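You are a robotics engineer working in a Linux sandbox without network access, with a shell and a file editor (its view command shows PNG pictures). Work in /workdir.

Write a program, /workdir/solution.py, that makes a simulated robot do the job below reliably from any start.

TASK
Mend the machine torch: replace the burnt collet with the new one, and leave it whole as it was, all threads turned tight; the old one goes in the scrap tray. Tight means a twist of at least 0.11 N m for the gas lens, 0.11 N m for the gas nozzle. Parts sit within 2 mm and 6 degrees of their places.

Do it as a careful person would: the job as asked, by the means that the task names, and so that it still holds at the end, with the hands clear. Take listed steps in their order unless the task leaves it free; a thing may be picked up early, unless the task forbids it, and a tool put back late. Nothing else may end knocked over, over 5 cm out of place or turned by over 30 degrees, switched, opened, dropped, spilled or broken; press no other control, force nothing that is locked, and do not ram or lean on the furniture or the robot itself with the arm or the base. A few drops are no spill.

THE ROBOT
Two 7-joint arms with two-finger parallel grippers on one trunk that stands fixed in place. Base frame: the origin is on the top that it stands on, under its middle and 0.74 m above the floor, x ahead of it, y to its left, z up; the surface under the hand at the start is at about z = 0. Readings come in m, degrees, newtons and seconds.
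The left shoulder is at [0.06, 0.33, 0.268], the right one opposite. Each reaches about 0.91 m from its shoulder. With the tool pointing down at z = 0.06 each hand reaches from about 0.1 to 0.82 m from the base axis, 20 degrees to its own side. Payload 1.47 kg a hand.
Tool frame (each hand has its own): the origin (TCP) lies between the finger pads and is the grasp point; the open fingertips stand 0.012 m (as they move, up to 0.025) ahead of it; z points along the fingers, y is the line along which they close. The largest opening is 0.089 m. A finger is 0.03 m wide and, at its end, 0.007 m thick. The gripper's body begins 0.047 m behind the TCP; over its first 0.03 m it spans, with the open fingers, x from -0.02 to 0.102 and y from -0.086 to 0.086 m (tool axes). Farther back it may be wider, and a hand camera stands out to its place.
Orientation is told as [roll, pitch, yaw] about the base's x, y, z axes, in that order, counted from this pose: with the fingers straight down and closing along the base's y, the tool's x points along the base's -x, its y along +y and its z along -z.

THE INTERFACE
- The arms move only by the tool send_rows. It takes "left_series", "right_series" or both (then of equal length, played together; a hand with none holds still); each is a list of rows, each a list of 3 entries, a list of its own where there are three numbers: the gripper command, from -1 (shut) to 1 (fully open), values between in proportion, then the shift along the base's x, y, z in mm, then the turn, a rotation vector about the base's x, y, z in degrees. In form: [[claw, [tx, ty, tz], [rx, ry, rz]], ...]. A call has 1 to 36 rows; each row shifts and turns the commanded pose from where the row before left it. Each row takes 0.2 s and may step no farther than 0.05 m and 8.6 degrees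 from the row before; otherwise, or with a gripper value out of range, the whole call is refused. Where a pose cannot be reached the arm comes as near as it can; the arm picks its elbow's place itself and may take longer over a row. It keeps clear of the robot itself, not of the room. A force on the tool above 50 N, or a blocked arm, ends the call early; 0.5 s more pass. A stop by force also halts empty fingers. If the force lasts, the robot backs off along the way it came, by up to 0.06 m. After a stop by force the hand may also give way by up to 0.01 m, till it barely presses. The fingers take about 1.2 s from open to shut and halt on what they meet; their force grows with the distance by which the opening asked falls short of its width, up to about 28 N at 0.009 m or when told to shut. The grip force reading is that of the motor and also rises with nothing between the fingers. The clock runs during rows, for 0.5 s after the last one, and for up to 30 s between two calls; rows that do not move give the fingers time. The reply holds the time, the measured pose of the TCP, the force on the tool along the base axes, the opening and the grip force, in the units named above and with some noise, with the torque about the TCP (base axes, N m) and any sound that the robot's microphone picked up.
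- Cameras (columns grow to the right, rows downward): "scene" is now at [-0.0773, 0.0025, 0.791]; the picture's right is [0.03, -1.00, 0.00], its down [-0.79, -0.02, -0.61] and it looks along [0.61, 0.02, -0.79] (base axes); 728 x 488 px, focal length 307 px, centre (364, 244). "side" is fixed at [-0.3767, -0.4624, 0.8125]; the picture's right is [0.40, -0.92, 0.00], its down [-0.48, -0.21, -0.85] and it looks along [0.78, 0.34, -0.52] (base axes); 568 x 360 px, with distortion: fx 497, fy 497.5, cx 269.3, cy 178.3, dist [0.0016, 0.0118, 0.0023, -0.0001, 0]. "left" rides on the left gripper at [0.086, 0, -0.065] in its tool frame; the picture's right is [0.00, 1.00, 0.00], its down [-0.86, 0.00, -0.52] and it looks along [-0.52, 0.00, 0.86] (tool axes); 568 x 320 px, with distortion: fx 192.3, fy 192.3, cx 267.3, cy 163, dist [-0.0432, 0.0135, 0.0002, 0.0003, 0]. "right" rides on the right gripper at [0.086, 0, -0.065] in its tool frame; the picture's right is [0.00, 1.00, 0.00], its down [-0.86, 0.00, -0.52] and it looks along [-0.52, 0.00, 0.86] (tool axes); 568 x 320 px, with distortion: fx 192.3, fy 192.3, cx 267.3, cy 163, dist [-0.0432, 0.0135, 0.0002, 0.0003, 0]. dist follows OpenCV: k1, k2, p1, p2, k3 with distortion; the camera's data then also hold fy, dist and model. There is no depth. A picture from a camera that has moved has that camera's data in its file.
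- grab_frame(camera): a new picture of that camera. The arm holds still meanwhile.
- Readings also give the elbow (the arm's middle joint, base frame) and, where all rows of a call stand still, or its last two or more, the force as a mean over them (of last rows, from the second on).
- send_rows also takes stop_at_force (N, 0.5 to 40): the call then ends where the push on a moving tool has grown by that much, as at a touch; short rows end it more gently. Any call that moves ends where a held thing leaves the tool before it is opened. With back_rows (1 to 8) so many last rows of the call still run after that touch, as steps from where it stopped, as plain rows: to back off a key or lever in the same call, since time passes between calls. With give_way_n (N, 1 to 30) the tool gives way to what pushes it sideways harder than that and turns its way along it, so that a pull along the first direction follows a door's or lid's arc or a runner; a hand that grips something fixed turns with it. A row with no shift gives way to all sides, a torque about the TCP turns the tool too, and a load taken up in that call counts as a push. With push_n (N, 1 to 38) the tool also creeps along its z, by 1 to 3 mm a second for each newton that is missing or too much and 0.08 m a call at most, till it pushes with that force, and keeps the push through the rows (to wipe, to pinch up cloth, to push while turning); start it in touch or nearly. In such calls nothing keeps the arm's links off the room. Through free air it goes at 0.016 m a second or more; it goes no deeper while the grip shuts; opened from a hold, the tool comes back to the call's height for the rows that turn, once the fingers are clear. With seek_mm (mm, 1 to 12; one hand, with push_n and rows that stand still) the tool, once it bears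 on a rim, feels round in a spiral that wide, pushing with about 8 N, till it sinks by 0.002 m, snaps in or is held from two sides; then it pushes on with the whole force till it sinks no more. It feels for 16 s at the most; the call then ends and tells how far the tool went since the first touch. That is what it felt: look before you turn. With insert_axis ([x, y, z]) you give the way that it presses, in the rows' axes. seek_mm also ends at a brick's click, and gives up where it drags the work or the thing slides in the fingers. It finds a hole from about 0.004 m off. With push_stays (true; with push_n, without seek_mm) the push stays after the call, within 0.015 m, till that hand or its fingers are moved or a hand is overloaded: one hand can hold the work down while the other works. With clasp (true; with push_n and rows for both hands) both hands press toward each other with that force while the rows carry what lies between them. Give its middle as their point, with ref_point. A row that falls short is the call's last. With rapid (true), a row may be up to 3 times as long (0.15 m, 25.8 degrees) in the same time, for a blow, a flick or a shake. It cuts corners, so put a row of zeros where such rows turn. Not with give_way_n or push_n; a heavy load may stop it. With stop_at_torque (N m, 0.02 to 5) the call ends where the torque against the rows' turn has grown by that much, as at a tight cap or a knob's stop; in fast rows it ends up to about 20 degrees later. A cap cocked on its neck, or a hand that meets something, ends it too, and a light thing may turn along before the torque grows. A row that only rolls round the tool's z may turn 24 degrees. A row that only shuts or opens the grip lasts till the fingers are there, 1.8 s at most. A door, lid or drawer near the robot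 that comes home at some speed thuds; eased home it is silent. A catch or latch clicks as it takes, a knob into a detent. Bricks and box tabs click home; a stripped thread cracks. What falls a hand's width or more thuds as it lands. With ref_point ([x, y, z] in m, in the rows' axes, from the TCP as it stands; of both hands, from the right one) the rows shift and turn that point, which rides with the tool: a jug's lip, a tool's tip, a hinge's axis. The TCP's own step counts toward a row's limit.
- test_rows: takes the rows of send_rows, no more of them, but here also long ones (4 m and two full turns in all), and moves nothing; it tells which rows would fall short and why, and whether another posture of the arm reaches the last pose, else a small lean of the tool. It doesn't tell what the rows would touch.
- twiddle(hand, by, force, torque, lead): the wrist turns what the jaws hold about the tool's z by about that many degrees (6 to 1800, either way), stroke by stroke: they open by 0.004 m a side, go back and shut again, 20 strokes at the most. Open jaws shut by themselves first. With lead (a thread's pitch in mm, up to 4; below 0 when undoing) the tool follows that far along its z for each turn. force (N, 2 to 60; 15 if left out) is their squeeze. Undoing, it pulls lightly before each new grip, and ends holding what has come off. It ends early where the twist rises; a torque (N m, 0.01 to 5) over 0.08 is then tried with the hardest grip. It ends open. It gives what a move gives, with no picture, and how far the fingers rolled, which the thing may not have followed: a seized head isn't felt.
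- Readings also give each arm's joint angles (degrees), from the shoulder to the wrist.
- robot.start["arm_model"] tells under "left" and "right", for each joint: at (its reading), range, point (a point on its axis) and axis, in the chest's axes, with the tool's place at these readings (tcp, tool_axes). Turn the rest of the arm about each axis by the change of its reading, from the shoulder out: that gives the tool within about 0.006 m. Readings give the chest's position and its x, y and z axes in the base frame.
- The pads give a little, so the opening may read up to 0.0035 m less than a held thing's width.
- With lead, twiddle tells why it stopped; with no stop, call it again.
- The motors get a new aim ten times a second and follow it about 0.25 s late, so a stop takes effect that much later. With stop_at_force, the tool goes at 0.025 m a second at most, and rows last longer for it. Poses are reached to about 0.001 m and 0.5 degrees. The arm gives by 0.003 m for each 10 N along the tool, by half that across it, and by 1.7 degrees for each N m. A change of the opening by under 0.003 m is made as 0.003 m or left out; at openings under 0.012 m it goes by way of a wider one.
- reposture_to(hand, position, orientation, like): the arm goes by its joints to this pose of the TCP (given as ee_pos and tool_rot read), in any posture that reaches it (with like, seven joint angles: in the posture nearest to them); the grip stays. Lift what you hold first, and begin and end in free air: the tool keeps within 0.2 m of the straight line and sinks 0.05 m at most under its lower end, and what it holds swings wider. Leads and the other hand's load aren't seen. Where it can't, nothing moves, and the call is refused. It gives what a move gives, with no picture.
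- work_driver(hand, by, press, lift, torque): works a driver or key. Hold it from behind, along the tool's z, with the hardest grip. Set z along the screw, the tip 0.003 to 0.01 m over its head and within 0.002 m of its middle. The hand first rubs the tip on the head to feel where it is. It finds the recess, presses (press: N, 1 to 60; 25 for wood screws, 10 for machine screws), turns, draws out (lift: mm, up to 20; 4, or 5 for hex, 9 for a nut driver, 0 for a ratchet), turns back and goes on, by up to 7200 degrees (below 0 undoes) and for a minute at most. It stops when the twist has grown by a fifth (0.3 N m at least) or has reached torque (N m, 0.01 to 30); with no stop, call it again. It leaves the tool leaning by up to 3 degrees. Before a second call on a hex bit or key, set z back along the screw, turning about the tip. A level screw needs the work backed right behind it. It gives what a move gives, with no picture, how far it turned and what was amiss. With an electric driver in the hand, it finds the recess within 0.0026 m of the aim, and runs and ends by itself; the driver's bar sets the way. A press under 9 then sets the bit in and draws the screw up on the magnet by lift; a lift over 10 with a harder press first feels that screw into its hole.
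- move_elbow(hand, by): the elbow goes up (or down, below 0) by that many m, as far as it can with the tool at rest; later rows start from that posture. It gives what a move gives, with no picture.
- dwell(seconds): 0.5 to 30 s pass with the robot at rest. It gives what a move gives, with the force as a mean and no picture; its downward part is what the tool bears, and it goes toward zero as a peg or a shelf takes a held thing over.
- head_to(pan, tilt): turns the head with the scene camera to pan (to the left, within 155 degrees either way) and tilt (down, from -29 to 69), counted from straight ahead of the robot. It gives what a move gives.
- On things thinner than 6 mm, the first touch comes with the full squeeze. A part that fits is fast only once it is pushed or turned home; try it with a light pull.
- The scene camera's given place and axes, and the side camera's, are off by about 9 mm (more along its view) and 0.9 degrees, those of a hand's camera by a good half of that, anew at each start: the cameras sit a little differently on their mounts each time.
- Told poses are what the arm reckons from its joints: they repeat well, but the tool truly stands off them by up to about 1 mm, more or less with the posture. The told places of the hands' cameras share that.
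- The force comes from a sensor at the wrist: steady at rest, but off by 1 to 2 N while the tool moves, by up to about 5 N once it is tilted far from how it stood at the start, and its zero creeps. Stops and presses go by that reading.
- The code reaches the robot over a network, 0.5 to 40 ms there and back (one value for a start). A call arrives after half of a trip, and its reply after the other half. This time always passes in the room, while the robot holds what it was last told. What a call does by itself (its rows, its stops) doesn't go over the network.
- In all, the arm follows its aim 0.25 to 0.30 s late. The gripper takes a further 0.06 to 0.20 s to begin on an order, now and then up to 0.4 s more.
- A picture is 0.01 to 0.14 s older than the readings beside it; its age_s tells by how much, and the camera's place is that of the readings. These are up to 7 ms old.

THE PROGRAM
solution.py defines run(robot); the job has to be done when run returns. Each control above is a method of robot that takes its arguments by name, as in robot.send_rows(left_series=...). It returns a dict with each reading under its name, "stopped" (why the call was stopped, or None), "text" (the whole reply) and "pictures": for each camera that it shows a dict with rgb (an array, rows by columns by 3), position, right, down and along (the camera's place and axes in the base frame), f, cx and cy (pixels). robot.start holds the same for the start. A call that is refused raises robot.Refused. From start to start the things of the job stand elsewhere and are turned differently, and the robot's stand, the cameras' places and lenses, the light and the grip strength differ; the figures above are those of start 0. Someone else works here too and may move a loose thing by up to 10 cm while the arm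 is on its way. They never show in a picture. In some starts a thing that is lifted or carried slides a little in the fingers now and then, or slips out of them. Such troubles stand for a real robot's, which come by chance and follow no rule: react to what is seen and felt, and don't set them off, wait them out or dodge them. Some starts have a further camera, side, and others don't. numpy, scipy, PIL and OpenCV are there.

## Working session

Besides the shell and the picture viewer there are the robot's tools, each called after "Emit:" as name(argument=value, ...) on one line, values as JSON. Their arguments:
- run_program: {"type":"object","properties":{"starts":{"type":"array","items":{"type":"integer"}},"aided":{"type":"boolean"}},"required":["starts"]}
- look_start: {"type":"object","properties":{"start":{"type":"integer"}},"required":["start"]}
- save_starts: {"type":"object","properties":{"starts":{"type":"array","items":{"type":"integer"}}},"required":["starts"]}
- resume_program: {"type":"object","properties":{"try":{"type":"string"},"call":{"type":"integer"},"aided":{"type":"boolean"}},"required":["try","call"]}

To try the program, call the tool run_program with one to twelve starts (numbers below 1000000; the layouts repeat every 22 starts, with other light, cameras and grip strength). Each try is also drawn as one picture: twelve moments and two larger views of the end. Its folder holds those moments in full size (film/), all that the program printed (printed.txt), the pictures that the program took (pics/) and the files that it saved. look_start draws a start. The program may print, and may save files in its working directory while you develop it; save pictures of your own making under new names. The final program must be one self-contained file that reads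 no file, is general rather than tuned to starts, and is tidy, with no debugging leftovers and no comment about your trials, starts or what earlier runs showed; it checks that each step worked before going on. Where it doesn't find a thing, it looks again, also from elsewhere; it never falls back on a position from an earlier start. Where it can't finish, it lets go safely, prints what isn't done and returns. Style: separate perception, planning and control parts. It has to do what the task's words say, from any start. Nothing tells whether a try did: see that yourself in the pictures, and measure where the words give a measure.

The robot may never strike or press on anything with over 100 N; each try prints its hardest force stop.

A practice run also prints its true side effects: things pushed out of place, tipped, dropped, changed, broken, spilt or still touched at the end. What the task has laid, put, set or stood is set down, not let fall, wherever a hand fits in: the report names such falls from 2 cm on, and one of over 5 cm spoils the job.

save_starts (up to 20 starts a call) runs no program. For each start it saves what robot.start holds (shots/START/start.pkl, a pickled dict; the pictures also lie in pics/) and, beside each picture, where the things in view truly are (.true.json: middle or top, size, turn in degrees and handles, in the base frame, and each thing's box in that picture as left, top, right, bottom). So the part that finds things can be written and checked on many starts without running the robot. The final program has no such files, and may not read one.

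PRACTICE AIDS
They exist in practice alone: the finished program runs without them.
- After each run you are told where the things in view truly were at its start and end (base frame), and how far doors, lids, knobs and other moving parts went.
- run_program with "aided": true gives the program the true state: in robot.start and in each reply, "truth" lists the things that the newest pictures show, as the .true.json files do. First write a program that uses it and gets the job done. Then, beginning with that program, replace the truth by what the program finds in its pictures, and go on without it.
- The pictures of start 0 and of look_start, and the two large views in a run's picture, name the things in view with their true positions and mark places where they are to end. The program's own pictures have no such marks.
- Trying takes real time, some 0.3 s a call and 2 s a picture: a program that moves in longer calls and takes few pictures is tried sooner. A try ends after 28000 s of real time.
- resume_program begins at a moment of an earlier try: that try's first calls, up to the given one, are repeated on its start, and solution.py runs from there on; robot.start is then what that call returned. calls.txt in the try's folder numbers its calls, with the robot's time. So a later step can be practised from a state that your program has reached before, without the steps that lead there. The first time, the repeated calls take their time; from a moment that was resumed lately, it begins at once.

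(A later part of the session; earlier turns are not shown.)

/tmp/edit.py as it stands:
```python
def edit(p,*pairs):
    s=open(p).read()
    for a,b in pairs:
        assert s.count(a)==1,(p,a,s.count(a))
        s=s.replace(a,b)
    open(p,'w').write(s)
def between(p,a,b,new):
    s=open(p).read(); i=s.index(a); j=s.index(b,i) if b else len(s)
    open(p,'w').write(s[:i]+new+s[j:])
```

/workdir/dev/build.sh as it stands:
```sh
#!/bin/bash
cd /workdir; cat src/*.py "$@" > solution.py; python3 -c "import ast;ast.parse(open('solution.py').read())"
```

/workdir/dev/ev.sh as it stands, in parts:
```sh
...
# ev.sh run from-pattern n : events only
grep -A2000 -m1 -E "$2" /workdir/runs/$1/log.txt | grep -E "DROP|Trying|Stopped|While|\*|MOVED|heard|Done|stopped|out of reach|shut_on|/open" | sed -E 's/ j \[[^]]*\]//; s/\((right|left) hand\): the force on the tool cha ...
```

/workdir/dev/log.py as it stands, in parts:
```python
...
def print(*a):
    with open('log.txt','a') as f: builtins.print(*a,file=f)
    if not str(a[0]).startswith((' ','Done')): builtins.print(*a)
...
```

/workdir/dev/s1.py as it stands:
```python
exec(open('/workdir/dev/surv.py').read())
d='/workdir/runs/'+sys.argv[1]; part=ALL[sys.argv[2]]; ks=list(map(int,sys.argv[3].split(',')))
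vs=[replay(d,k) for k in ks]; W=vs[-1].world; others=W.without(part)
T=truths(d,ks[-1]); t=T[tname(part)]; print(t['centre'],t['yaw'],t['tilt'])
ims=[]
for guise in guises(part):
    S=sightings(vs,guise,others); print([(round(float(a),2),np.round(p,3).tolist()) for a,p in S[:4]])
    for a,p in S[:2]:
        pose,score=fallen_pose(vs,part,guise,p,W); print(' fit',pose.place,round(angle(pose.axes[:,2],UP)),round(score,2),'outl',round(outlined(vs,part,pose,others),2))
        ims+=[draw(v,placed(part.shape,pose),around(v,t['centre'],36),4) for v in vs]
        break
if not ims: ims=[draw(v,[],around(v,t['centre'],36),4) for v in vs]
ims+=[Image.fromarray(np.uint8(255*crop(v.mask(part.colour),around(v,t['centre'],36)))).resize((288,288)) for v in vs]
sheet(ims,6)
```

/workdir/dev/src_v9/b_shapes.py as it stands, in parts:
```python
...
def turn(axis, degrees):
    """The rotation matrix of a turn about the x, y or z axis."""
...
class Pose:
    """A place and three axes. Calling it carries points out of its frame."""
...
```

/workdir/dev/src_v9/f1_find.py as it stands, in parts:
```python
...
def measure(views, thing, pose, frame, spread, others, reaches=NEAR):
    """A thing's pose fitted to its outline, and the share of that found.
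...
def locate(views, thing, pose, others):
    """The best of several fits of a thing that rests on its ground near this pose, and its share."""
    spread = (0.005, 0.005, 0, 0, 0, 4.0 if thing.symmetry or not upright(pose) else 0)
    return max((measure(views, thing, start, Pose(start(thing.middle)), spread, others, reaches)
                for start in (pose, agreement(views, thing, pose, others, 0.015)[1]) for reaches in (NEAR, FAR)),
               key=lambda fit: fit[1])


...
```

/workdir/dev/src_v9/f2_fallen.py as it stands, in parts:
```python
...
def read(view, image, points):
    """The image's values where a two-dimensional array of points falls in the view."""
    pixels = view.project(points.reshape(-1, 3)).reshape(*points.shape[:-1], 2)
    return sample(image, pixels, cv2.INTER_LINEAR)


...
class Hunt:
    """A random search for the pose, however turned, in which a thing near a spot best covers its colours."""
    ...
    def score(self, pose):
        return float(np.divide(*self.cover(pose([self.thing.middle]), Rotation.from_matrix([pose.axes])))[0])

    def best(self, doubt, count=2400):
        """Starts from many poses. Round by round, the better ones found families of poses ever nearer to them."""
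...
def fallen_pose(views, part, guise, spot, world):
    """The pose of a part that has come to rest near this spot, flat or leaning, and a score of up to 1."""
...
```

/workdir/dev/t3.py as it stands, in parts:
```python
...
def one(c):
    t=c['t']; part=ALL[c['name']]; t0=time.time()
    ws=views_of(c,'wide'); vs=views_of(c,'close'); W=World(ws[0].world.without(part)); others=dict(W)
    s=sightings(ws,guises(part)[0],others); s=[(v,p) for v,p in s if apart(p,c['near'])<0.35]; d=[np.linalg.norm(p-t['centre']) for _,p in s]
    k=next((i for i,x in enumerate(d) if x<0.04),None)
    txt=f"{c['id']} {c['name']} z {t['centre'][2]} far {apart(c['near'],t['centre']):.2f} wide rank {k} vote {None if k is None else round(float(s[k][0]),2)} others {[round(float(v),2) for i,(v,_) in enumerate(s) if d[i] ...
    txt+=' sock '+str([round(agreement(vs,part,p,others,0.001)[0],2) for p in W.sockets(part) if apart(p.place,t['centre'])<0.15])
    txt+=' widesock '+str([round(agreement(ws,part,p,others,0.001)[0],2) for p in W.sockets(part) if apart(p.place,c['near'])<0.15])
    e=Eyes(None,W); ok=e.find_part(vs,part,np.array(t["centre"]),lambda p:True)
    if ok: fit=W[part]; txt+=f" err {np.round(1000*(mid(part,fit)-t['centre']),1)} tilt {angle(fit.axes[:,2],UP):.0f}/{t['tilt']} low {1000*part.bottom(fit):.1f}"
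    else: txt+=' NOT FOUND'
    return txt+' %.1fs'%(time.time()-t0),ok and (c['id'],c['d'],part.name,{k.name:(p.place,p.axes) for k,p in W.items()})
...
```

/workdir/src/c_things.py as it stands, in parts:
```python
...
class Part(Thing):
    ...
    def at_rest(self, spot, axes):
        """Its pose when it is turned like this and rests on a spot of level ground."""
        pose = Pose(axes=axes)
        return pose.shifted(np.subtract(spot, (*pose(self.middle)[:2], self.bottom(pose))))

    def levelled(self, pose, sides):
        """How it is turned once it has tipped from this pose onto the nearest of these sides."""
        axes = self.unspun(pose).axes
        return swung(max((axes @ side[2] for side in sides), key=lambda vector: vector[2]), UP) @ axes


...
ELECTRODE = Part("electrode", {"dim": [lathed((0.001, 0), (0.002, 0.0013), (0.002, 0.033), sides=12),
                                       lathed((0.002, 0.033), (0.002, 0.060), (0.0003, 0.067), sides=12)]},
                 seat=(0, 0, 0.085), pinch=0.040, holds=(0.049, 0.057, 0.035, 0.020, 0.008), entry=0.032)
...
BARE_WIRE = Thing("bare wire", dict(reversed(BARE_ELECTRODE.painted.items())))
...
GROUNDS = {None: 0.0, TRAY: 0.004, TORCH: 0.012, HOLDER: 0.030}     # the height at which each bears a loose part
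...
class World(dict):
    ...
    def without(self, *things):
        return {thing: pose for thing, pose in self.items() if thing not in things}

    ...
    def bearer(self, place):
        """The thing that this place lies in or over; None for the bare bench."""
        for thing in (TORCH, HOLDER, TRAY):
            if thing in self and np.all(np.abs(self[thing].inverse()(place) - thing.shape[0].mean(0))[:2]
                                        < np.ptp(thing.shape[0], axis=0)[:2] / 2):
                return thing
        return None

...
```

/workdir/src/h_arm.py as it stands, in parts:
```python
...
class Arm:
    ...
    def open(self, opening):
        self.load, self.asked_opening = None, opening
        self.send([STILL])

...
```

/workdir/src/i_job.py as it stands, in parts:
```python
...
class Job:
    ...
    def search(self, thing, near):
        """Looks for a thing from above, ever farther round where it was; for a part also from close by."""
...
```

```bash
cd /workdir && sed -i 's/Eyes(None,W)/Eyes(None,W,[])/' dev/*.py && (time OMP_NUM_THREADS=1 python3 dev/t3.py "gas lens" "gas nozzle" "wire guide" "new collet" "burnt collet" > /tmp/t3_a.txt) 2>&1 | grep real; python3 - <<'E'
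exec(open('/workdir/dev/edit.py').read())
between('/workdir/src/f2_fallen.py','def fallen_pose(','    pose = max(options, key=lambda option: option[0])[1]','''def fallen_pose(views, part, guise, spot, world):
    """The pose of a part that has come to rest near this spot, flat or leaning, and a score of up to 1."""
    others = world.without(part)
    hunt, options = Hunt(views, guise, spot, others), []
    spread = (0.002, 0.002, 0.002, 5, 5, 5 if part.symmetry else 0)

    def grounded(place, axes):
        return part.at_rest((*place[:2], GROUNDS[world.bearer(place)]), axes)

    for doubt in (0.0, 0.5, 1.0):
        free = hunt.best(doubt)
        if part is ELECTRODE and free.axes[2, 2] < -0.7:    # it can't stand on its point
            free = free * Pose((0, 0, part.height), turn("y", 180))
        middle = free(part.middle)
        flat = grounded(middle, part.levelled(free, part.attitudes))
        if part is ELECTRODE:   # without its band, other things may pass for a leaning wire
            fits = [(flat if guise is BARE_WIRE else free, 0.0), (flat, 0.0)]
        else:
            fits = [measure(views, part, free, Pose(middle, free.axes), spread, others),
                    locate(views, part, flat, others)]
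            if not doubt:       # a pale top may make a standing part look like a leaning one
                fits.append(locate(views, part, grounded(spot, part.levelled(free, [np.eye(3)])), others))
        options += [(hunt.score(pose) + share + favour, pose) for (pose, share), favour in zip(fits, (0, 0.15, 0.15))]
''')
E
sed -n '/^def fallen_pose/,$p' src/f2_fallen.py | tail -8; OMP_NUM_THREADS=1 python3 dev/s1.py 042_start707763 "gas lens" 42,43;  OMP_NUM_THREADS=1 python3 dev/t3.py "gas lens" "gas nozzle" "wire guide" "new collet" "burnt collet" > /tmp/t3_b.txt; wc -l /tmp/t3_b.txt; diff <(sed -E 's/ wide rank.*widesock \[[^]]*\]//; s/ [0-9.]+s$//' /tmp/t3_a.txt) <(sed -E 's/ wide rank.*widesock \[[^]]*\]//; s/ [0-9.]+s$//' /tmp/t3_b.txt) | grep '^[<>]'; grep -c "NOT FOUND" /tmp/t3_b.txt
```

```text
real	5m36.963s
                    locate(views, part, flat, others)]
            if not doubt:       # a pale top may make a standing part look like a leaning one
                fits.append(locate(views, part, grounded(spot, part.levelled(free, [np.eye(3)])), others))
        options += [(hunt.score(pose) + share + favour, pose) for (pose, share), favour in zip(fits, (0, 0.15, 0.15))]
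    pose = max(options, key=lambda option: option[0])[1]
    return pose.raised(max(-part.bottom(pose), 0)), hunt.score(pose)


[0.261, 0.178, 0.013] 32.0 0
[(0.91, [0.261, 0.18, 0.005])]
 fit [0.2601 0.1784 0.    ] 0 0.32 outl 0.72
Still running in the background as job /tmp/bash_jobs.1000/699d227bbc47 (pid 18335).
```

```bash
tail -n +12 /tmp/bash_jobs.1000/699d227bbc47/stdout | cut -c1-140; cd /workdir; grep "NOT FOUND" /tmp/t3_b.txt | cut -c1-100; dev/build.sh dev/log.py
```

```text
 fit [0.2601 0.1784 0.    ] 0 0.32 outl 0.72
69 /tmp/t3_b.txt
< 520/9 wire guide z 0.035 far 0.01 err [-0.6 -0.2 -0.1] tilt 0/0 low -0.0
> 520/9 wire guide z 0.035 far 0.01 err [-0.6 -0.3 -0.1] tilt 0/0 low 0.0
1
524/44 burnt collet z 0.009 far 0.01 wide rank 0 vote 0.55 others [0.33, 0.28, 0.26, 0.24] sock [] w
```

Emit:
run_program(starts=[544882,676972,123118,903559,278621,630547,38820,556009,236278,236957,503844,291269], aided=true)

```text
start 544882: the program ran to its end; ended at 560 s after 333 calls; force stops 0; side effects: none; picture: runs/043_start544882/film.png
truly, at the start (base frame, m): insulator ring middle [0.65, -0.025, 0.088], turned 0.0 degrees; new collet middle [0.53, -0.085, 0.016], turned -106.0 degrees; wire guide middle [0.684, -0.025, 0.12], turned 0.0 degrees; gas nozzle middle [0.65, -0.025, 0.118], turned 0.0 degrees; scrap top [0.44, 0.1, 0.004], turned 0.0 degrees; slotted block middle [0.45, -0.175, 0.014], turned 9.0 degrees; spares holder middle [0.46, -0.02, 0.015], turned 0.0 degrees; scrap tray middle [0.44, 0.1, 0.013], turned 0.0 degrees
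truly, at the end (base frame, m): new collet middle [0.65, -0.025, 0.102], turned -150.0 degrees; wire guide middle [0.684, -0.025, 0.12], turned 0.0 degrees; gas nozzle middle [0.65, -0.025, 0.118], turned 12.0 degrees; burnt collet middle [0.441, 0.099, 0.02], turned 68.0 degrees; scrap top [0.44, 0.1, 0.004], turned 0.0 degrees

start 676972: the program ran to its end; ended at 561 s after 332 calls; force stops 0; side effects: none; picture: runs/043_start676972/film.png
truly, at the start (base frame, m): insulator ring middle [0.65, -0.075, 0.088], turned 0.0 degrees; new collet middle [0.604, -0.148, 0.016], turned 6.0 degrees; wire guide middle [0.684, -0.075, 0.12], turned 0.0 degrees; gas nozzle middle [0.65, -0.075, 0.118], turned 0.0 degrees; scrap top [0.44, 0.05, 0.004], turned 0.0 degrees; slotted block middle [0.45, -0.225, 0.014], turned 9.0 degrees; spares holder middle [0.46, -0.07, 0.015], turned 0.0 degrees; scrap tray middle [0.44, 0.05, 0.013], turned 0.0 degrees
truly, at the end (base frame, m): insulator ring middle [0.65, -0.075, 0.088], turned 0.0 degrees; new collet middle [0.65, -0.075, 0.102], turned 126.0 degrees; wire guide middle [0.684, -0.075, 0.12], turned 1.0 degrees; gas nozzle middle [0.65, -0.075, 0.118], turned 9.0 degrees; scrap top [0.44, 0.05, 0.004], turned 0.0 degrees

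start 123118: the program ran to its end; ended at 605 s after 356 calls; force stops 0; side effects: none; picture: runs/043_start123118/film.png
truly, at the start (base frame, m): new collet middle [0.603, 0.129, 0.016], turned 155.0 degrees; wire guide middle [0.684, -0.025, 0.12], turned 0.0 degrees; gas nozzle middle [0.65, -0.025, 0.118], turned 0.0 degrees; scrap top [0.477, 0.068, 0.004], turned -178.0 degrees; slotted block middle [0.45, -0.175, 0.014], turned 9.0 degrees; spares holder middle [0.46, -0.02, 0.015], turned 0.0 degrees; scrap tray middle [0.477, 0.068, 0.013], turned -178.0 degrees
truly, at the end (base frame, m): new collet middle [0.65, -0.025, 0.102], turned 127.0 degrees; wire guide middle [0.684, -0.025, 0.12], turned 0.0 degrees; gas nozzle middle [0.65, -0.025, 0.118], turned -2.0 degrees; burnt collet middle [0.478, 0.068, 0.02], turned 60.0 degrees; scrap top [0.477, 0.068, 0.004], turned -178.0 degrees

start 903559: the program ran to its end; ended at 578 s after 337 calls; force stops 0; side effects: none; picture: runs/043_start903559/film.png
truly, at the start (base frame, m): new collet middle [0.351, 0.199, 0.016], turned -153.0 degrees; wire guide middle [0.225, -0.134, 0.12], turned -90.0 degrees; gas nozzle middle [0.225, -0.1, 0.118], turned -90.0 degrees; scrap top [0.35, 0.11, 0.004], turned -90.0 degrees; leaflet middle [0.538, -0.045, 0.133], turned -96.0 degrees; scrap tray middle [0.35, 0.11, 0.013], turned -90.0 degrees; spares holder middle [0.23, 0.09, 0.015], turned -90.0 degrees
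truly, at the end (base frame, m): new collet middle [0.225, -0.1, 0.102], turned 174.0 degrees; wire guide middle [0.225, -0.134, 0.12], turned -90.0 degrees; gas nozzle middle [0.225, -0.1, 0.118], turned -60.0 degrees; burnt collet middle [0.349, 0.11, 0.02], turned -160.0 degrees; scrap top [0.35, 0.11, 0.004], turned -90.0 degrees

start 278621: the program ran to its end; ended at 575 s after 334 calls; force stops 0; side effects: none; picture: runs/043_start278621/film.png
truly, at the start (base frame, m): insulator ring middle [0.6, -0.025, 0.088], turned 0.0 degrees; new collet middle [0.587, -0.129, 0.016], turned -166.0 degrees; wire guide middle [0.634, -0.025, 0.12], turned 0.0 degrees; gas lens middle [0.6, -0.025, 0.112], turned 0.0 degrees; gas nozzle middle [0.6, -0.025, 0.118], turned 0.0 degrees; scrap top [0.39, 0.1, 0.004], turned 0.0 degrees; slotted block middle [0.4, -0.175, 0.014], turned 9.0 degrees; spares holder middle [0.41, -0.02, 0.015], turned 0.0 degrees; scrap tray middle [0.39, 0.1, 0.013], turned 0.0 degrees
truly, at the end (base frame, m): new collet middle [0.6, -0.025, 0.102], turned -153.0 degrees; wire guide middle [0.634, -0.025, 0.12], turned -2.0 degrees; gas lens middle [0.6, -0.025, 0.112], turned 17.0 degrees; gas nozzle middle [0.6, -0.025, 0.118], turned 14.0 degrees; burnt collet middle [0.39, 0.1, 0.02], turned 64.0 degrees; scrap top [0.39, 0.1, 0.004], turned 0.0 degrees

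start 630547: the program ran to its end; ended at 596 s after 336 calls; force stops 0; side effects: none; picture: runs/043_start630547/film.png
truly, at the start (base frame, m): insulator ring middle [0.225, -0.1, 0.088], turned -90.0 degrees; new collet middle [0.104, -0.02, 0.016], turned -130.0 degrees; wire guide middle [0.225, -0.134, 0.12], turned -90.0 degrees; gas lens middle [0.225, -0.1, 0.112], turned -90.0 degrees; gas nozzle middle [0.225, -0.1, 0.118], turned -90.0 degrees; scrap top [0.35, 0.11, 0.004], turned -90.0 degrees; scrap tray middle [0.35, 0.11, 0.013], turned -90.0 degrees; leaflet middle [0.538, -0.236, 0.133], turned -93.0 degrees; spares holder middle [0.23, 0.09, 0.015], turned -90.0 degrees
truly, at the end (base frame, m): insulator ring middle [0.225, -0.1, 0.088], turned -90.0 degrees; new collet middle [0.225, -0.1, 0.102], turned 174.0 degrees; wire guide middle [0.225, -0.134, 0.12], turned -90.0 degrees; gas lens middle [0.225, -0.1, 0.112], turned -72.0 degrees; gas nozzle middle [0.225, -0.1, 0.118], turned -96.0 degrees; burnt collet middle [0.35, 0.11, 0.02], turned -152.0 degrees; scrap top [0.35, 0.11, 0.004], turned -90.0 degrees

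start 38820: the program ran to its end; ended at 562 s after 333 calls; force stops 0; side effects: none; picture: runs/043_start38820/film.png
truly, at the start (base frame, m): new collet middle [0.53, -0.003, 0.016], turned -17.0 degrees; wire guide middle [0.634, -0.075, 0.12], turned 0.0 degrees; gas nozzle middle [0.6, -0.075, 0.118], turned 0.0 degrees; scrap top [0.39, 0.05, 0.004], turned 0.0 degrees; scrap tray middle [0.39, 0.05, 0.013], turned 0.0 degrees; slotted block middle [0.4, -0.225, 0.014], turned 9.0 degrees; spares holder middle [0.41, -0.07, 0.015], turned 0.0 degrees; leaflet middle [0.704, 0.261, 0.133], turned -3.0 degrees
truly, at the end (base frame, m): new collet middle [0.6, -0.075, 0.102], turned -79.0 degrees; wire guide middle [0.634, -0.075, 0.12], turned 0.0 degrees; gas nozzle middle [0.6, -0.075, 0.118], turned 8.0 degrees; burnt collet middle [0.39, 0.05, 0.02], turned 64.0 degrees; scrap top [0.39, 0.05, 0.004], turned 0.0 degrees

start 556009: the program ran to its end; ended at 589 s after 352 calls; force stops 0; side effects: none; picture: runs/043_start556009/film.png
truly, at the start (base frame, m): insulator ring middle [0.65, -0.025, 0.088], turned 0.0 degrees; new collet middle [0.608, 0.09, 0.016], turned -17.0 degrees; wire guide middle [0.684, -0.025, 0.12], turned 0.0 degrees; gas nozzle middle [0.65, -0.025, 0.118], turned 0.0 degrees; scrap top [0.44, 0.1, 0.004], turned 0.0 degrees; scrap tray middle [0.44, 0.1, 0.013], turned 0.0 degrees; slotted block middle [0.45, -0.175, 0.014], turned 9.0 degrees; spares holder middle [0.46, -0.02, 0.015], turned 0.0 degrees
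truly, at the end (base frame, m): insulator ring middle [0.65, -0.025, 0.088], turned 0.0 degrees; new collet middle [0.65, -0.025, 0.102], turned -17.0 degrees; wire guide middle [0.684, -0.025, 0.12], turned -1.0 degrees; gas nozzle middle [0.65, -0.025, 0.118], turned 4.0 degrees; burnt collet middle [0.44, 0.1, 0.02], turned 68.0 degrees; scrap top [0.44, 0.1, 0.004], turned 0.0 degrees

start 236278: the program ran to its end; ended at 562 s after 332 calls; force stops 0; side effects: none; picture: runs/043_start236278/film.png
truly, at the start (base frame, m): new collet middle [0.564, 0.025, 0.016], turned -105.0 degrees; wire guide middle [0.684, -0.025, 0.12], turned 0.0 degrees; gas nozzle middle [0.65, -0.025, 0.118], turned 0.0 degrees; scrap top [0.44, 0.1, 0.004], turned 0.0 degrees; scrap tray middle [0.44, 0.1, 0.013], turned 0.0 degrees; slotted block middle [0.45, -0.175, 0.014], turned 9.0 degrees; spares holder middle [0.46, -0.02, 0.015], turned 0.0 degrees
truly, at the end (base frame, m): new collet middle [0.65, -0.025, 0.102], turned -105.0 degrees; wire guide middle [0.684, -0.025, 0.12], turned 1.0 degrees; gas nozzle middle [0.65, -0.025, 0.118], turned 10.0 degrees; burnt collet middle [0.44, 0.099, 0.02], turned 63.0 degrees; scrap top [0.44, 0.1, 0.004], turned 0.0 degrees

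start 236957: the program ran to its end; ended at 570 s after 341 calls; force stops 0; side effects: none; picture: runs/043_start236957/film.png
truly, at the start (base frame, m): insulator ring middle [0.513, 0.265, 0.088], turned 45.0 degrees; new collet middle [0.441, 0.057, 0.016], turned 124.0 degrees; wire guide middle [0.537, 0.289, 0.12], turned 45.0 degrees; gas nozzle middle [0.513, 0.265, 0.118], turned 45.0 degrees; scrap top [0.298, 0.193, 0.004], turned 33.0 degrees; leaflet middle [0.463, 0.548, 0.133], turned 35.0 degrees; slotted block middle [0.477, 0.017, 0.014], turned 54.0 degrees; spares holder middle [0.375, 0.134, 0.015], turned 45.0 degrees; scrap tray middle [0.298, 0.193, 0.013], turned 33.0 degrees
truly, at the end (base frame, m): insulator ring middle [0.513, 0.265, 0.088], turned 45.0 degrees; new collet middle [0.513, 0.265, 0.102], turned 141.0 degrees; wire guide middle [0.537, 0.289, 0.12], turned 45.0 degrees; gas nozzle middle [0.513, 0.265, 0.118], turned 39.0 degrees; scrap top [0.298, 0.193, 0.004], turned 33.0 degrees; leaflet middle [0.463, 0.548, 0.133], turned 35.0 degrees

start 503844: the program ran to its end; ended at 608 s after 358 calls; force stops 0; side effects: none; picture: runs/043_start503844/film.png
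truly, at the start (base frame, m): insulator ring middle [0.6, -0.075, 0.088], turned 0.0 degrees; new collet middle [0.429, -0.155, 0.016], turned -41.0 degrees; wire guide middle [0.634, -0.075, 0.12], turned 0.0 degrees; gas nozzle middle [0.6, -0.075, 0.118], turned 0.0 degrees; scrap top [0.39, 0.05, 0.004], turned 0.0 degrees; slotted block middle [0.4, -0.225, 0.014], turned 9.0 degrees; leaflet middle [0.598, 0.224, 0.133], turned 1.0 degrees; spares holder middle [0.41, -0.07, 0.015], turned 0.0 degrees; scrap tray middle [0.39, 0.05, 0.013], turned 0.0 degrees
truly, at the end (base frame, m): insulator ring middle [0.6, -0.075, 0.088], turned 0.0 degrees; new collet middle [0.6, -0.075, 0.102], turned -117.0 degrees; wire guide middle [0.634, -0.075, 0.12], turned 0.0 degrees; gas nozzle middle [0.6, -0.075, 0.118], turned -5.0 degrees; burnt collet middle [0.39, 0.05, 0.02], turned 64.0 degrees; scrap top [0.39, 0.05, 0.004], turned 0.0 degrees

start 291269: the program ran to its end; ended at 635 s after 365 calls; force stops 0; side effects: none; picture: runs/043_start291269/film.png
truly, at the start (base frame, m): insulator ring middle [0.6, -0.025, 0.088], turned 0.0 degrees; new collet middle [0.668, 0.058, 0.016], turned -57.0 degrees; wire guide middle [0.634, -0.025, 0.12], turned 0.0 degrees; gas nozzle middle [0.6, -0.025, 0.118], turned 0.0 degrees; scrap top [0.39, 0.1, 0.004], turned 0.0 degrees; slotted block middle [0.4, -0.175, 0.014], turned 9.0 degrees; scrap tray middle [0.39, 0.1, 0.013], turned 0.0 degrees; spares holder middle [0.41, -0.02, 0.015], turned 0.0 degrees; leaflet middle [0.625, 0.31, 0.133], turned 7.0 degrees
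truly, at the end (base frame, m): insulator ring middle [0.6, -0.025, 0.088], turned 0.0 degrees; new collet middle [0.6, -0.025, 0.102], turned 7.0 degrees; wire guide middle [0.634, -0.025, 0.12], turned 0.0 degrees; gas nozzle middle [0.6, -0.025, 0.118], turned -5.0 degrees; burnt collet middle [0.39, 0.101, 0.02], turned 83.0 degrees; scrap top [0.39, 0.1, 0.004], turned 0.0 degrees
Trying again, since the gas nozzle has left the fingers.
```

```bash
cd /workdir && awk '/Done: screw the gas lens/{f=1} f' runs/043_start903559/log.txt | sed -E 's/ j \[[^]]*\]//; s#/follow/send2?##; s#/send2##' | grep -vE "rewind/(open|roll)|move/go" | head -32 | cut -c1-175
```

```text
Done: screw the gas lens on.
      r pick/approach/open 1 t 451.1 p [0.2247, -0.1008, 0.1616] e [-0.4 -0.5  0.1] r [0.0, 0.2, 142.6] F [0.1, 0.0, -0.4] Tz -0.02 w 0.0564 
      r travel/go/follow 19 t 455.5 p [0.3643, -0.0601, 0.1063] e [-0.5  0.5 -0.2] r [-0.2, -0.2, -135.1] F [0.1, 0.0, -0.3] Tz -0.01 w 0.0564 
   MOVED gas nozzle [0.365, -0.06, 0.027] [0.322, -0.086, 0.027] -88.0 1
   v035 right approach
   * MISSES wire guide at [ 0.3431 -0.3808  0.    ] yaw 180.0 lean 0.0 ERR [-0.3  0.2 -0.1] tyaw 180.0 ttilt 0
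   * find_loose False wire guide at [ 0.3431 -0.3808  0.    ] yaw 180.0 lean 0.0 ERR [-0.3  0.2 -0.1] tyaw 180.0 ttilt 0 cpu 0.0
   * MISSES gas nozzle at [ 0.3648 -0.0606  0.    ] yaw -105.0 lean 0.0 ERR [42.8 25.4  0. ] tyaw -88.0 ttilt 1
   * find_loose True gas nozzle at [ 0.3276 -0.0818 -0.    ] yaw 0.0 lean 0.0 ERR [ 5.6  4.2 -0. ] tyaw -88.0 ttilt 1 cpu 0.1
      r pick/approach/open 1 t 456.6 p [0.3643, -0.0603, 0.1064] e [-0.5  0.3 -0.1] r [-0.2, -0.2, -135.2] F [0.0, 0.0, -0.5] Tz 0.0 w 0.0564 
      r travel/go/follow 9 t 459.0 p [0.3275, -0.0819, 0.1062] e [-0.1 -0.1 -0.3] r [-0.2, -0.1, -165.0] F [0.2, 0.1, -0.2] Tz -0.01 w 0.0564 
   MOVED gas nozzle [0.322, -0.086, 0.027] [0.307, -0.097, 0.027] -95.0 0
   v036 right approach
   * refine True gas nozzle at [ 0.3058 -0.0968 -0.    ] yaw 0.0 lean 0.0 ERR [-1.2  0.2 -0. ] tyaw -95.0 ttilt 0 cpu 0.2
      r pick/feel/follow 12 t 463.4 p [0.3054, -0.097, 0.0355] e [-0.4 -0.2 -0. ] r [-0.2, -0.1, -165.0] F [0.2, 0.0, -0.4] Tz -0.01 w 0.0564 
      r transfer/pick/shut_on 1 t 464.8 p [0.3055, -0.0965, 0.0356] e [-0.3  0.3  0.1] r [-0.2, -0.1, -165.0] F [0.1, 0.2, -0.2] Tz -0.01 w 0.0352 
      r pick/feel/follow 4 t 466.1 p [0.3051, -0.0968, 0.0505] e [-0.7  0.   0. ] r [-0.2, -0.1, -165.0] F [0.2, 0.0, -0.8] Tz -0.01 w 0.0352 
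      r travel/go/follow 15 t 470.8 p [0.2248, -0.0998, 0.2135] e [0.1 0.1 0. ] r [-0.3, 0.1, -120.5] F [0.0, -0.1, -1.0] Tz 0.0 w 0.0352 
   v037 right carry
   * check_grip None gas nozzle at [ 0.2245 -0.0992  0.178 ] yaw 44.5 lean 0.3 ERR [-0.4 -0.3  0. ] tyaw -50.0 ttilt 0 cpu 0.2
   * refine True torch at [ 0.2249 -0.0998  0.    ] yaw -90.4 lean 0.0 ERR [-0.1  0.2] cpu 0.1
      r insert/feel/follow 22 t 476.5 p [0.2249, -0.0998, 0.1327] e [-0.1  0.5 -0. ] r [0.1, -0.1, -120.5] F [0.1, -0.2, -1.0] Tz -0.01 w 0.0352 stopped in row 20 (right hand)
      r screw_on/rewind/shut_on 1 t 481.8 p [0.2251, -0.0999, 0.1336] e [0.1 0.4 0.9] r [-0.1, 0.0, -15.7] F [0.0, -0.3, -0.2] Tz -0.01 w 0.036 
      r put/screw_on/roll 20 t 487.2 p [0.225, -0.1002, 0.1327] e [0.  0.1 0.9] r [-0.1, 0.0, 124.4] F [0.1, -0.4, -0.5] Tz 0.01 w 0.036 
      r screw_on/rewind/shut_on 1 t 493.4 p [0.2254, -0.1001, 0.1329] e [0.4 0.2 1.1] r [-0.1, -0.1, -15.6] F [0.7, 0.9, -0.2] Tz -0.01 w 0.0352 
      r put/screw_on/roll 20 t 499.2 p [0.2246, -0.1, 0.1317] e [-0.4  0.3  0.8] r [-0.2, -0.1, 124.1] F [0.6, -0.1, -0.4] Tz 0.0 w 0.0352 
      r screw_on/rewind/shut_on 1 t 505.5 p [0.2247, -0.1002, 0.1315] e [-0.3  0.1  0.6] r [0.1, 0.0, -15.7] F [0.2, -0.1, -0.2] Tz -0.01 w 0.0355 
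      r put/screw_on/roll 20 t 510.5 p [0.225, -0.1002, 0.1304] e [0.  0.1 0.4] r [0.1, -0.2, 124.5] F [-2.4, -3.0, 2.0] Tz -0.02 w 0.0355 
      r screw_on/rewind/shut_on 1 t 516.8 p [0.2246, -0.0999, 0.1306] e [-0.4  0.4  0.7] r [-0.1, -0.1, -15.7] F [0.0, -0.1, 0.0] Tz 0.01 w 0.036 
      r put/screw_on/roll 20 t 522.1 p [0.2252, -0.1002, 0.1294] e [0.2 0.1 0.4] r [0.0, -0.2, 124.1] F [1.8, 2.2, -0.4] Tz -0.03 w 0.036 
      r screw_on/rewind/shut_on 1 t 528.8 p [0.2251, -0.1, 0.1299] e [0.1 0.3 0.9] r [0.2, -0.1, -15.7] F [-0.2, 0.2, -0.2] Tz 0.0 w 0.0352 
      r put/screw_on/roll 35 t 535.8 p [0.225, -0.1, 0.1289] e [0. 0. 0.] r [0.0, -0.2, 145.3] F [-1.0, -1.7, 2.4] Tz -0.02 w 0.0352 stopped in row 32 (right hand): the torque
```

```bash
cd /workdir && grep -E "tighten|Done: screw" runs/043_start903559/log.txt | sed -E 's/.* r \[[^,]*, [^,]*, ([^]]*)\].*Tz ([-0-9.]*).*/\1:\2/' | tr '\n' ' '; echo; cat > dev/tw.py <<'E'
import re,glob,numpy as np,sys
# per run and part: the turn between the torque stop and the end, and the last twists
for part in ('lens','nozzle'):
    out=[]
    for f in sorted(glob.glob('/workdir/runs/0[34]*/log.txt')):
        if f<'/workdir/runs/035': continue
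        seq=[];n=0
        for l in open(f):
            if 'tighten' in l: seq.append(float(re.search(r'Tz ([-0-9.]+)',l)[1]))
            if 'grew by' in l and 'screw_on' in l: n+=1
            if l.startswith('Done'):
                if 'screw the gas '+part in l and not 'unscrew' in l: out.append((len(seq),min(seq[-2:]),max(seq),n,f.split('/')[3],seq))
                seq=[];n=0
    a=np.array([o[:4] for o in out]); print(part,len(a),'steps,last pair,max,stops'); print(np.round(np.percentile(a,[0,5,50,95,100],axis=0),2).T)
    for o in sorted(out,key=lambda o:o[0])[:5]+sorted(out,key=lambda o:o[1])[:3]: print(' ',o[4],o[3],o[5][-14:])
E
python3 dev/tw.py
```

```text
158.7:0.12 156.8:0.14 155.1:0.14 153.0:0.16 150.9:0.18 148.8:0.18 147.1:0.16 145.4:0.36 143.4:0.29 Done: screw the gas lens on. 143.5:0.02 141.9:0.05 140.0:0.23 138.1:0.14 136.1:0.32 134.1:0.17 132.2:0.33 130.3:0.58 Done: screw the gas nozzle on. 
lens 94 steps,last pair,max,stops
[[ 6.    8.   13.   22.   30.  ]
 [ 0.25  0.25  0.29  0.34  0.37]
 [ 0.26  0.28  0.35  0.43  0.45]
 [ 1.    1.    1.    2.    2.  ]]
  035_start810 1 [0.19, 0.2, 0.21, 0.2, 0.3, 0.29]
  038_start19498 1 [0.01, 0.17, 0.12, 0.19, 0.44, 0.3]
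  035_start800 2 [0.1, 0.03, 0.02, 0.01, 0.04, 0.29, 0.29]
  037_start2014 1 [0.18, 0.19, 0.19, 0.21, 0.19, 0.33, 0.26]
  037_start571565 1 [0.14, 0.17, 0.18, 0.01, 0.08, 0.19, 0.41, 0.35]
  036_start817 1 [0.09, 0.06, 0.1, 0.11, 0.03, 0.03, 0.02, 0.16, 0.2, 0.19, 0.18, 0.23, 0.25, 0.39]
  036_start818 1 [0.09, 0.09, 0.1, 0.14, 0.13, 0.13, 0.17, 0.18, 0.17, 0.14, 0.25, 0.26]
  036_start822 1 [0.12, 0.01, 0.01, 0.12, 0.16, 0.16, 0.19, 0.34, 0.25]
nozzle 93 steps,last pair,max,stops
[[ 3.    4.    6.    8.4  12.  ]
 [ 0.25  0.25  0.29  0.39  0.52]
 [ 0.27  0.28  0.37  0.5   0.61]
 [ 1.    1.    1.    1.4   2.  ]]
  036_start812 1 [0.15, 0.29, 0.31]
  037_start571565 1 [-0.03, 0.28, 0.31]
  037_start307150 1 [-0.08, 0.05, 0.26, 0.27]
  038_start435481 1 [0.13, 0.04, 0.26, 0.31]
  038_start628363 1 [0.18, 0.22, 0.26, 0.33]
  035_start801 1 [0.09, 0.16, 0.22, 0.22, 0.14, 0.25, 0.37]
  036_start819 1 [-0.05, 0.07, 0.09, 0.25, 0.27]
  036_start820 1 [0.12, 0.14, 0.19, 0.27, 0.24, 0.25, 0.39]
```

```bash
cd /workdir && grep -ho "heard: [a-z]*" runs/0[34]*/log.txt | sort | uniq -c
```

```text
     87 heard: thud
```

Emit:
run_program(starts=[879726,374514,931346,679470,131919,895516,235258,149654,341697,272165,652667,146857], aided=true)

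```text
start 879726: the program ran to its end; ended at 566 s after 332 calls; force stops 0; side effects: none; picture: runs/044_start879726/film.png
truly, at the start (base frame, m): insulator ring middle [0.6, -0.075, 0.088], turned 0.0 degrees; new collet middle [0.53, -0.003, 0.016], turned -17.0 degrees; wire guide middle [0.634, -0.075, 0.12], turned 0.0 degrees; gas lens middle [0.6, -0.075, 0.112], turned 0.0 degrees; gas nozzle middle [0.6, -0.075, 0.118], turned 0.0 degrees; scrap top [0.39, 0.05, 0.004], turned 0.0 degrees; slotted block middle [0.4, -0.225, 0.014], turned 9.0 degrees; spares holder middle [0.41, -0.07, 0.015], turned 0.0 degrees; scrap tray middle [0.39, 0.05, 0.013], turned 0.0 degrees
truly, at the end (base frame, m): insulator ring middle [0.6, -0.075, 0.088], turned 0.0 degrees; new collet middle [0.6, -0.075, 0.102], turned -84.0 degrees; wire guide middle [0.633, -0.075, 0.12], turned 0.0 degrees; gas lens middle [0.6, -0.075, 0.112], turned 4.0 degrees; gas nozzle middle [0.6, -0.075, 0.118], turned -5.0 degrees; burnt collet middle [0.39, 0.05, 0.02], turned 61.0 degrees; scrap top [0.39, 0.05, 0.004], turned 0.0 degrees

start 374514: the program ran to its end; ended at 616 s after 385 calls; force stops 0; side effects: none; picture: runs/044_start374514/film.png
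truly, at the start (base frame, m): insulator ring middle [0.65, -0.025, 0.088], turned 0.0 degrees; new collet middle [0.53, -0.085, 0.016], turned -106.0 degrees; wire guide middle [0.684, -0.025, 0.12], turned 0.0 degrees; gas nozzle middle [0.65, -0.025, 0.118], turned 0.0 degrees; scrap top [0.44, 0.1, 0.004], turned 0.0 degrees; scrap tray middle [0.44, 0.1, 0.013], turned 0.0 degrees; spares holder middle [0.46, -0.02, 0.015], turned 0.0 degrees; slotted block middle [0.45, -0.175, 0.014], turned 9.0 degrees
truly, at the end (base frame, m): insulator ring middle [0.65, -0.025, 0.088], turned 0.0 degrees; new collet middle [0.65, -0.025, 0.102], turned -149.0 degrees; wire guide middle [0.684, -0.025, 0.12], turned 1.0 degrees; gas nozzle middle [0.65, -0.025, 0.118], turned 2.0 degrees; burnt collet middle [0.44, 0.1, 0.02], turned 56.0 degrees; scrap top [0.44, 0.1, 0.004], turned 0.0 degrees
Trying again, since the gas lens has left the fingers.

start 931346: the program ran to its end; ended at 572 s after 336 calls; force stops 0; side effects: none; picture: runs/044_start931346/film.png
truly, at the start (base frame, m): insulator ring middle [0.65, -0.025, 0.088], turned 0.0 degrees; new collet middle [0.564, 0.025, 0.016], turned -105.0 degrees; wire guide middle [0.684, -0.025, 0.12], turned 0.0 degrees; gas nozzle middle [0.65, -0.025, 0.118], turned 0.0 degrees; scrap top [0.44, 0.1, 0.004], turned 0.0 degrees; scrap tray middle [0.44, 0.1, 0.013], turned 0.0 degrees; spares holder middle [0.46, -0.02, 0.015], turned 0.0 degrees; slotted block middle [0.45, -0.175, 0.014], turned 9.0 degrees
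truly, at the end (base frame, m): insulator ring middle [0.65, -0.025, 0.088], turned 0.0 degrees; new collet middle [0.65, -0.025, 0.102], turned -102.0 degrees; wire guide middle [0.684, -0.025, 0.12], turned 0.0 degrees; gas nozzle middle [0.65, -0.025, 0.118], turned 6.0 degrees; burnt collet middle [0.44, 0.1, 0.02], turned 58.0 degrees; scrap top [0.44, 0.1, 0.004], turned 0.0 degrees

start 679470: the program ran to its end; ended at 651 s after 382 calls; force stops 0; side effects: none; picture: runs/044_start679470/film.png
truly, at the start (base frame, m): insulator ring middle [0.6, -0.075, 0.088], turned 0.0 degrees; new collet middle [0.429, -0.155, 0.016], turned -41.0 degrees; wire guide middle [0.634, -0.075, 0.12], turned 0.0 degrees; gas nozzle middle [0.6, -0.075, 0.118], turned 0.0 degrees; scrap top [0.39, 0.05, 0.004], turned 0.0 degrees; slotted block middle [0.4, -0.225, 0.014], turned 9.0 degrees; scrap tray middle [0.39, 0.05, 0.013], turned 0.0 degrees; leaflet middle [0.598, 0.224, 0.133], turned 1.0 degrees; spares holder middle [0.41, -0.07, 0.015], turned 0.0 degrees
truly, at the end (base frame, m): insulator ring middle [0.6, -0.075, 0.088], turned 0.0 degrees; new collet middle [0.6, -0.075, 0.102], turned -118.0 degrees; wire guide middle [0.634, -0.075, 0.12], turned 0.0 degrees; gas nozzle middle [0.6, -0.075, 0.118], turned 7.0 degrees; burnt collet middle [0.389, 0.05, 0.02], turned -24.0 degrees; scrap top [0.39, 0.05, 0.004], turned 0.0 degrees
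Trying again, since the electrode has left the fingers.

start 131919: the program ran to its end; ended at 630 s after 365 calls; force stops 0; side effects: none; picture: runs/044_start131919/film.png
truly, at the start (base frame, m): insulator ring middle [0.6, -0.075, 0.088], turned 0.0 degrees; new collet middle [0.324, -0.145, 0.016], turned -155.0 degrees; wire guide middle [0.634, -0.075, 0.12], turned 0.0 degrees; gas nozzle middle [0.6, -0.075, 0.118], turned 0.0 degrees; scrap top [0.39, 0.05, 0.004], turned 0.0 degrees; slotted block middle [0.4, -0.225, 0.014], turned 9.0 degrees; spares holder middle [0.41, -0.07, 0.015], turned 0.0 degrees; scrap tray middle [0.39, 0.05, 0.013], turned 0.0 degrees
truly, at the end (base frame, m): new collet middle [0.6, -0.075, 0.102], turned 144.0 degrees; wire guide middle [0.634, -0.075, 0.12], turned 0.0 degrees; gas nozzle middle [0.6, -0.075, 0.118], turned 5.0 degrees; burnt collet middle [0.389, 0.051, 0.02], turned 75.0 degrees; scrap top [0.39, 0.05, 0.004], turned 0.0 degrees
Trying again, since the fingers have missed the burnt collet.

start 895516: the program ran to its end; ended at 627 s after 360 calls; force stops 0; side effects: none; picture: runs/044_start895516/film.png
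truly, at the start (base frame, m): insulator ring middle [0.65, -0.025, 0.088], turned 0.0 degrees; new collet middle [0.603, 0.129, 0.016], turned 155.0 degrees; wire guide middle [0.684, -0.025, 0.12], turned 0.0 degrees; gas nozzle middle [0.65, -0.025, 0.118], turned 0.0 degrees; scrap top [0.477, 0.068, 0.004], turned -178.0 degrees; slotted block middle [0.45, -0.175, 0.014], turned 9.0 degrees; spares holder middle [0.46, -0.02, 0.015], turned 0.0 degrees; scrap tray middle [0.477, 0.068, 0.013], turned -178.0 degrees
truly, at the end (base frame, m): new collet middle [0.65, -0.025, 0.102], turned 151.0 degrees; wire guide middle [0.684, -0.025, 0.12], turned 0.0 degrees; gas nozzle middle [0.65, -0.025, 0.118], turned 9.0 degrees; scrap top [0.477, 0.068, 0.004], turned -178.0 degrees
Trying again, since the fingers have missed the gas lens.

start 235258: the program ran to its end; ended at 578 s after 331 calls; force stops 0; side effects: none; picture: runs/044_start235258/film.png
truly, at the start (base frame, m): new collet middle [0.53, -0.003, 0.016], turned -17.0 degrees; wire guide middle [0.634, -0.075, 0.12], turned 0.0 degrees; gas nozzle middle [0.6, -0.075, 0.118], turned 0.0 degrees; scrap top [0.39, 0.05, 0.004], turned 0.0 degrees; slotted block middle [0.4, -0.225, 0.014], turned 9.0 degrees; spares holder middle [0.41, -0.07, 0.015], turned 0.0 degrees; scrap tray middle [0.39, 0.05, 0.013], turned 0.0 degrees
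truly, at the end (base frame, m): new collet middle [0.6, -0.075, 0.102], turned -83.0 degrees; wire guide middle [0.634, -0.075, 0.12], turned 0.0 degrees; gas nozzle middle [0.6, -0.075, 0.118], turned 9.0 degrees; scrap top [0.39, 0.05, 0.004], turned 0.0 degrees

start 149654: the program ran to its end; ended at 694 s after 392 calls; force stops 0; side effects: none; picture: runs/044_start149654/film.png
truly, at the start (base frame, m): insulator ring middle [0.65, -0.075, 0.088], turned 0.0 degrees; new collet middle [0.604, -0.148, 0.016], turned 6.0 degrees; wire guide middle [0.684, -0.075, 0.12], turned 0.0 degrees; gas nozzle middle [0.65, -0.075, 0.118], turned 0.0 degrees; scrap top [0.44, 0.05, 0.004], turned 0.0 degrees; slotted block middle [0.45, -0.225, 0.014], turned 9.0 degrees; scrap tray middle [0.44, 0.05, 0.013], turned 0.0 degrees; spares holder middle [0.46, -0.07, 0.015], turned 0.0 degrees
truly, at the end (base frame, m): insulator ring middle [0.65, -0.075, 0.088], turned 0.0 degrees; new collet middle [0.65, -0.075, 0.102], turned 150.0 degrees; wire guide middle [0.684, -0.075, 0.12], turned 0.0 degrees; gas nozzle middle [0.65, -0.075, 0.118], turned 8.0 degrees; burnt collet middle [0.44, 0.049, 0.02], turned 62.0 degrees; scrap top [0.44, 0.05, 0.004], turned 0.0 degrees
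Trying again, since the wire guide has left the fingers.

start 341697: the program ran to its end; ended at 1017 s after 565 calls; force stops 0; side effects: none; picture: runs/044_start341697/film.png
truly, at the start (base frame, m): new collet middle [0.678, -0.006, 0.016], turned 92.0 degrees; wire guide middle [0.566, 0.075, 0.12], turned 180.0 degrees; gas nozzle middle [0.6, 0.075, 0.118], turned 180.0 degrees; scrap top [0.788, -0.028, 0.004], turned -170.0 degrees
truly, at the end (base frame, m): new collet middle [0.6, 0.075, 0.102], turned 137.0 degrees; pointed tungsten electrode middle [0.6, 0.075, 0.118], turned -163.0 degrees; wire guide middle [0.566, 0.075, 0.12], turned -180.0 degrees; gas lens middle [0.6, 0.075, 0.112], turned -3.0 degrees; gas nozzle middle [0.6, 0.075, 0.118], turned -170.0 degrees; scrap top [0.788, -0.028, 0.004], turned -170.0 degrees
Trying again, since the wire guide has left the fingers.
Trying again, since the gas lens has left the fingers.
Trying again, since the wire guide has left the fingers.

start 272165: the program ran to its end; ended at 567 s after 335 calls; force stops 0; side effects: none; picture: runs/044_start272165/film.png
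truly, at the start (base frame, m): insulator ring middle [0.65, -0.025, 0.088], turned 0.0 degrees; new collet middle [0.608, 0.09, 0.016], turned -17.0 degrees; wire guide middle [0.684, -0.025, 0.12], turned 0.0 degrees; gas nozzle middle [0.65, -0.025, 0.118], turned 0.0 degrees; scrap top [0.44, 0.1, 0.004], turned 0.0 degrees; scrap tray middle [0.44, 0.1, 0.013], turned 0.0 degrees; spares holder middle [0.46, -0.02, 0.015], turned 0.0 degrees; slotted block middle [0.45, -0.175, 0.014], turned 9.0 degrees
truly, at the end (base frame, m): insulator ring middle [0.65, -0.025, 0.088], turned 0.0 degrees; new collet middle [0.65, -0.025, 0.102], turned -37.0 degrees; wire guide middle [0.684, -0.025, 0.12], turned -1.0 degrees; gas nozzle middle [0.65, -0.025, 0.118], turned 6.0 degrees; burnt collet middle [0.44, 0.1, 0.02], turned 66.0 degrees; scrap top [0.44, 0.1, 0.004], turned 0.0 degrees

start 652667: the program ran to its end; ended at 667 s after 382 calls; force stops 0; side effects: none; picture: runs/044_start652667/film.png
truly, at the start (base frame, m): new collet middle [0.678, -0.006, 0.016], turned 92.0 degrees; wire guide middle [0.566, 0.075, 0.12], turned 180.0 degrees; gas nozzle middle [0.6, 0.075, 0.118], turned 180.0 degrees; scrap top [0.788, -0.028, 0.004], turned -170.0 degrees
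truly, at the end (base frame, m): insulator ring middle [0.6, 0.075, 0.088], turned 180.0 degrees; new collet middle [0.6, 0.075, 0.102], turned 46.0 degrees; pointed tungsten electrode middle [0.6, 0.075, 0.118], turned -165.0 degrees; wire guide middle [0.566, 0.075, 0.12], turned 180.0 degrees; gas lens middle [0.6, 0.075, 0.112], turned 165.0 degrees; gas nozzle middle [0.6, 0.075, 0.118], turned -171.0 degrees; scrap top [0.788, -0.028, 0.004], turned -170.0 degrees
Trying again, since the fingers have missed the gas lens.

start 146857: the program ran to its end; ended at 752 s after 440 calls; force stops 0; side effects: none; picture: runs/044_start146857/film.png
truly, at the start (base frame, m): insulator ring middle [0.6, -0.075, 0.088], turned 0.0 degrees; new collet middle [0.324, -0.145, 0.016], turned -155.0 degrees; wire guide middle [0.634, -0.075, 0.12], turned 0.0 degrees; gas nozzle middle [0.6, -0.075, 0.118], turned 0.0 degrees; scrap top [0.39, 0.05, 0.004], turned 0.0 degrees; slotted block middle [0.4, -0.225, 0.014], turned 9.0 degrees; scrap tray middle [0.39, 0.05, 0.013], turned 0.0 degrees; spares holder middle [0.41, -0.07, 0.015], turned 0.0 degrees
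truly, at the end (base frame, m): insulator ring middle [0.6, -0.075, 0.088], turned 0.0 degrees; new collet middle [0.56, -0.104, 0.017], turned -12.0 degrees; wire guide middle [0.584, -0.235, 0.035], turned 0.0 degrees; gas lens middle [0.201, 0.07, 0.013], turned 50.0 degrees; gas nozzle middle [0.199, -0.069, 0.027], turned 51.0 degrees; scrap top [0.39, 0.05, 0.004], turned 0.0 degrees
Trying again, since the new collet has left the fingers.
Stopped, since the new collet is nowhere to be seen.
Not done: fit the new collet.
Not done: fit the electrode.
Not done: screw the gas lens on.
Not done: screw the gas nozzle on.
Not done: fit the wire guide.
```

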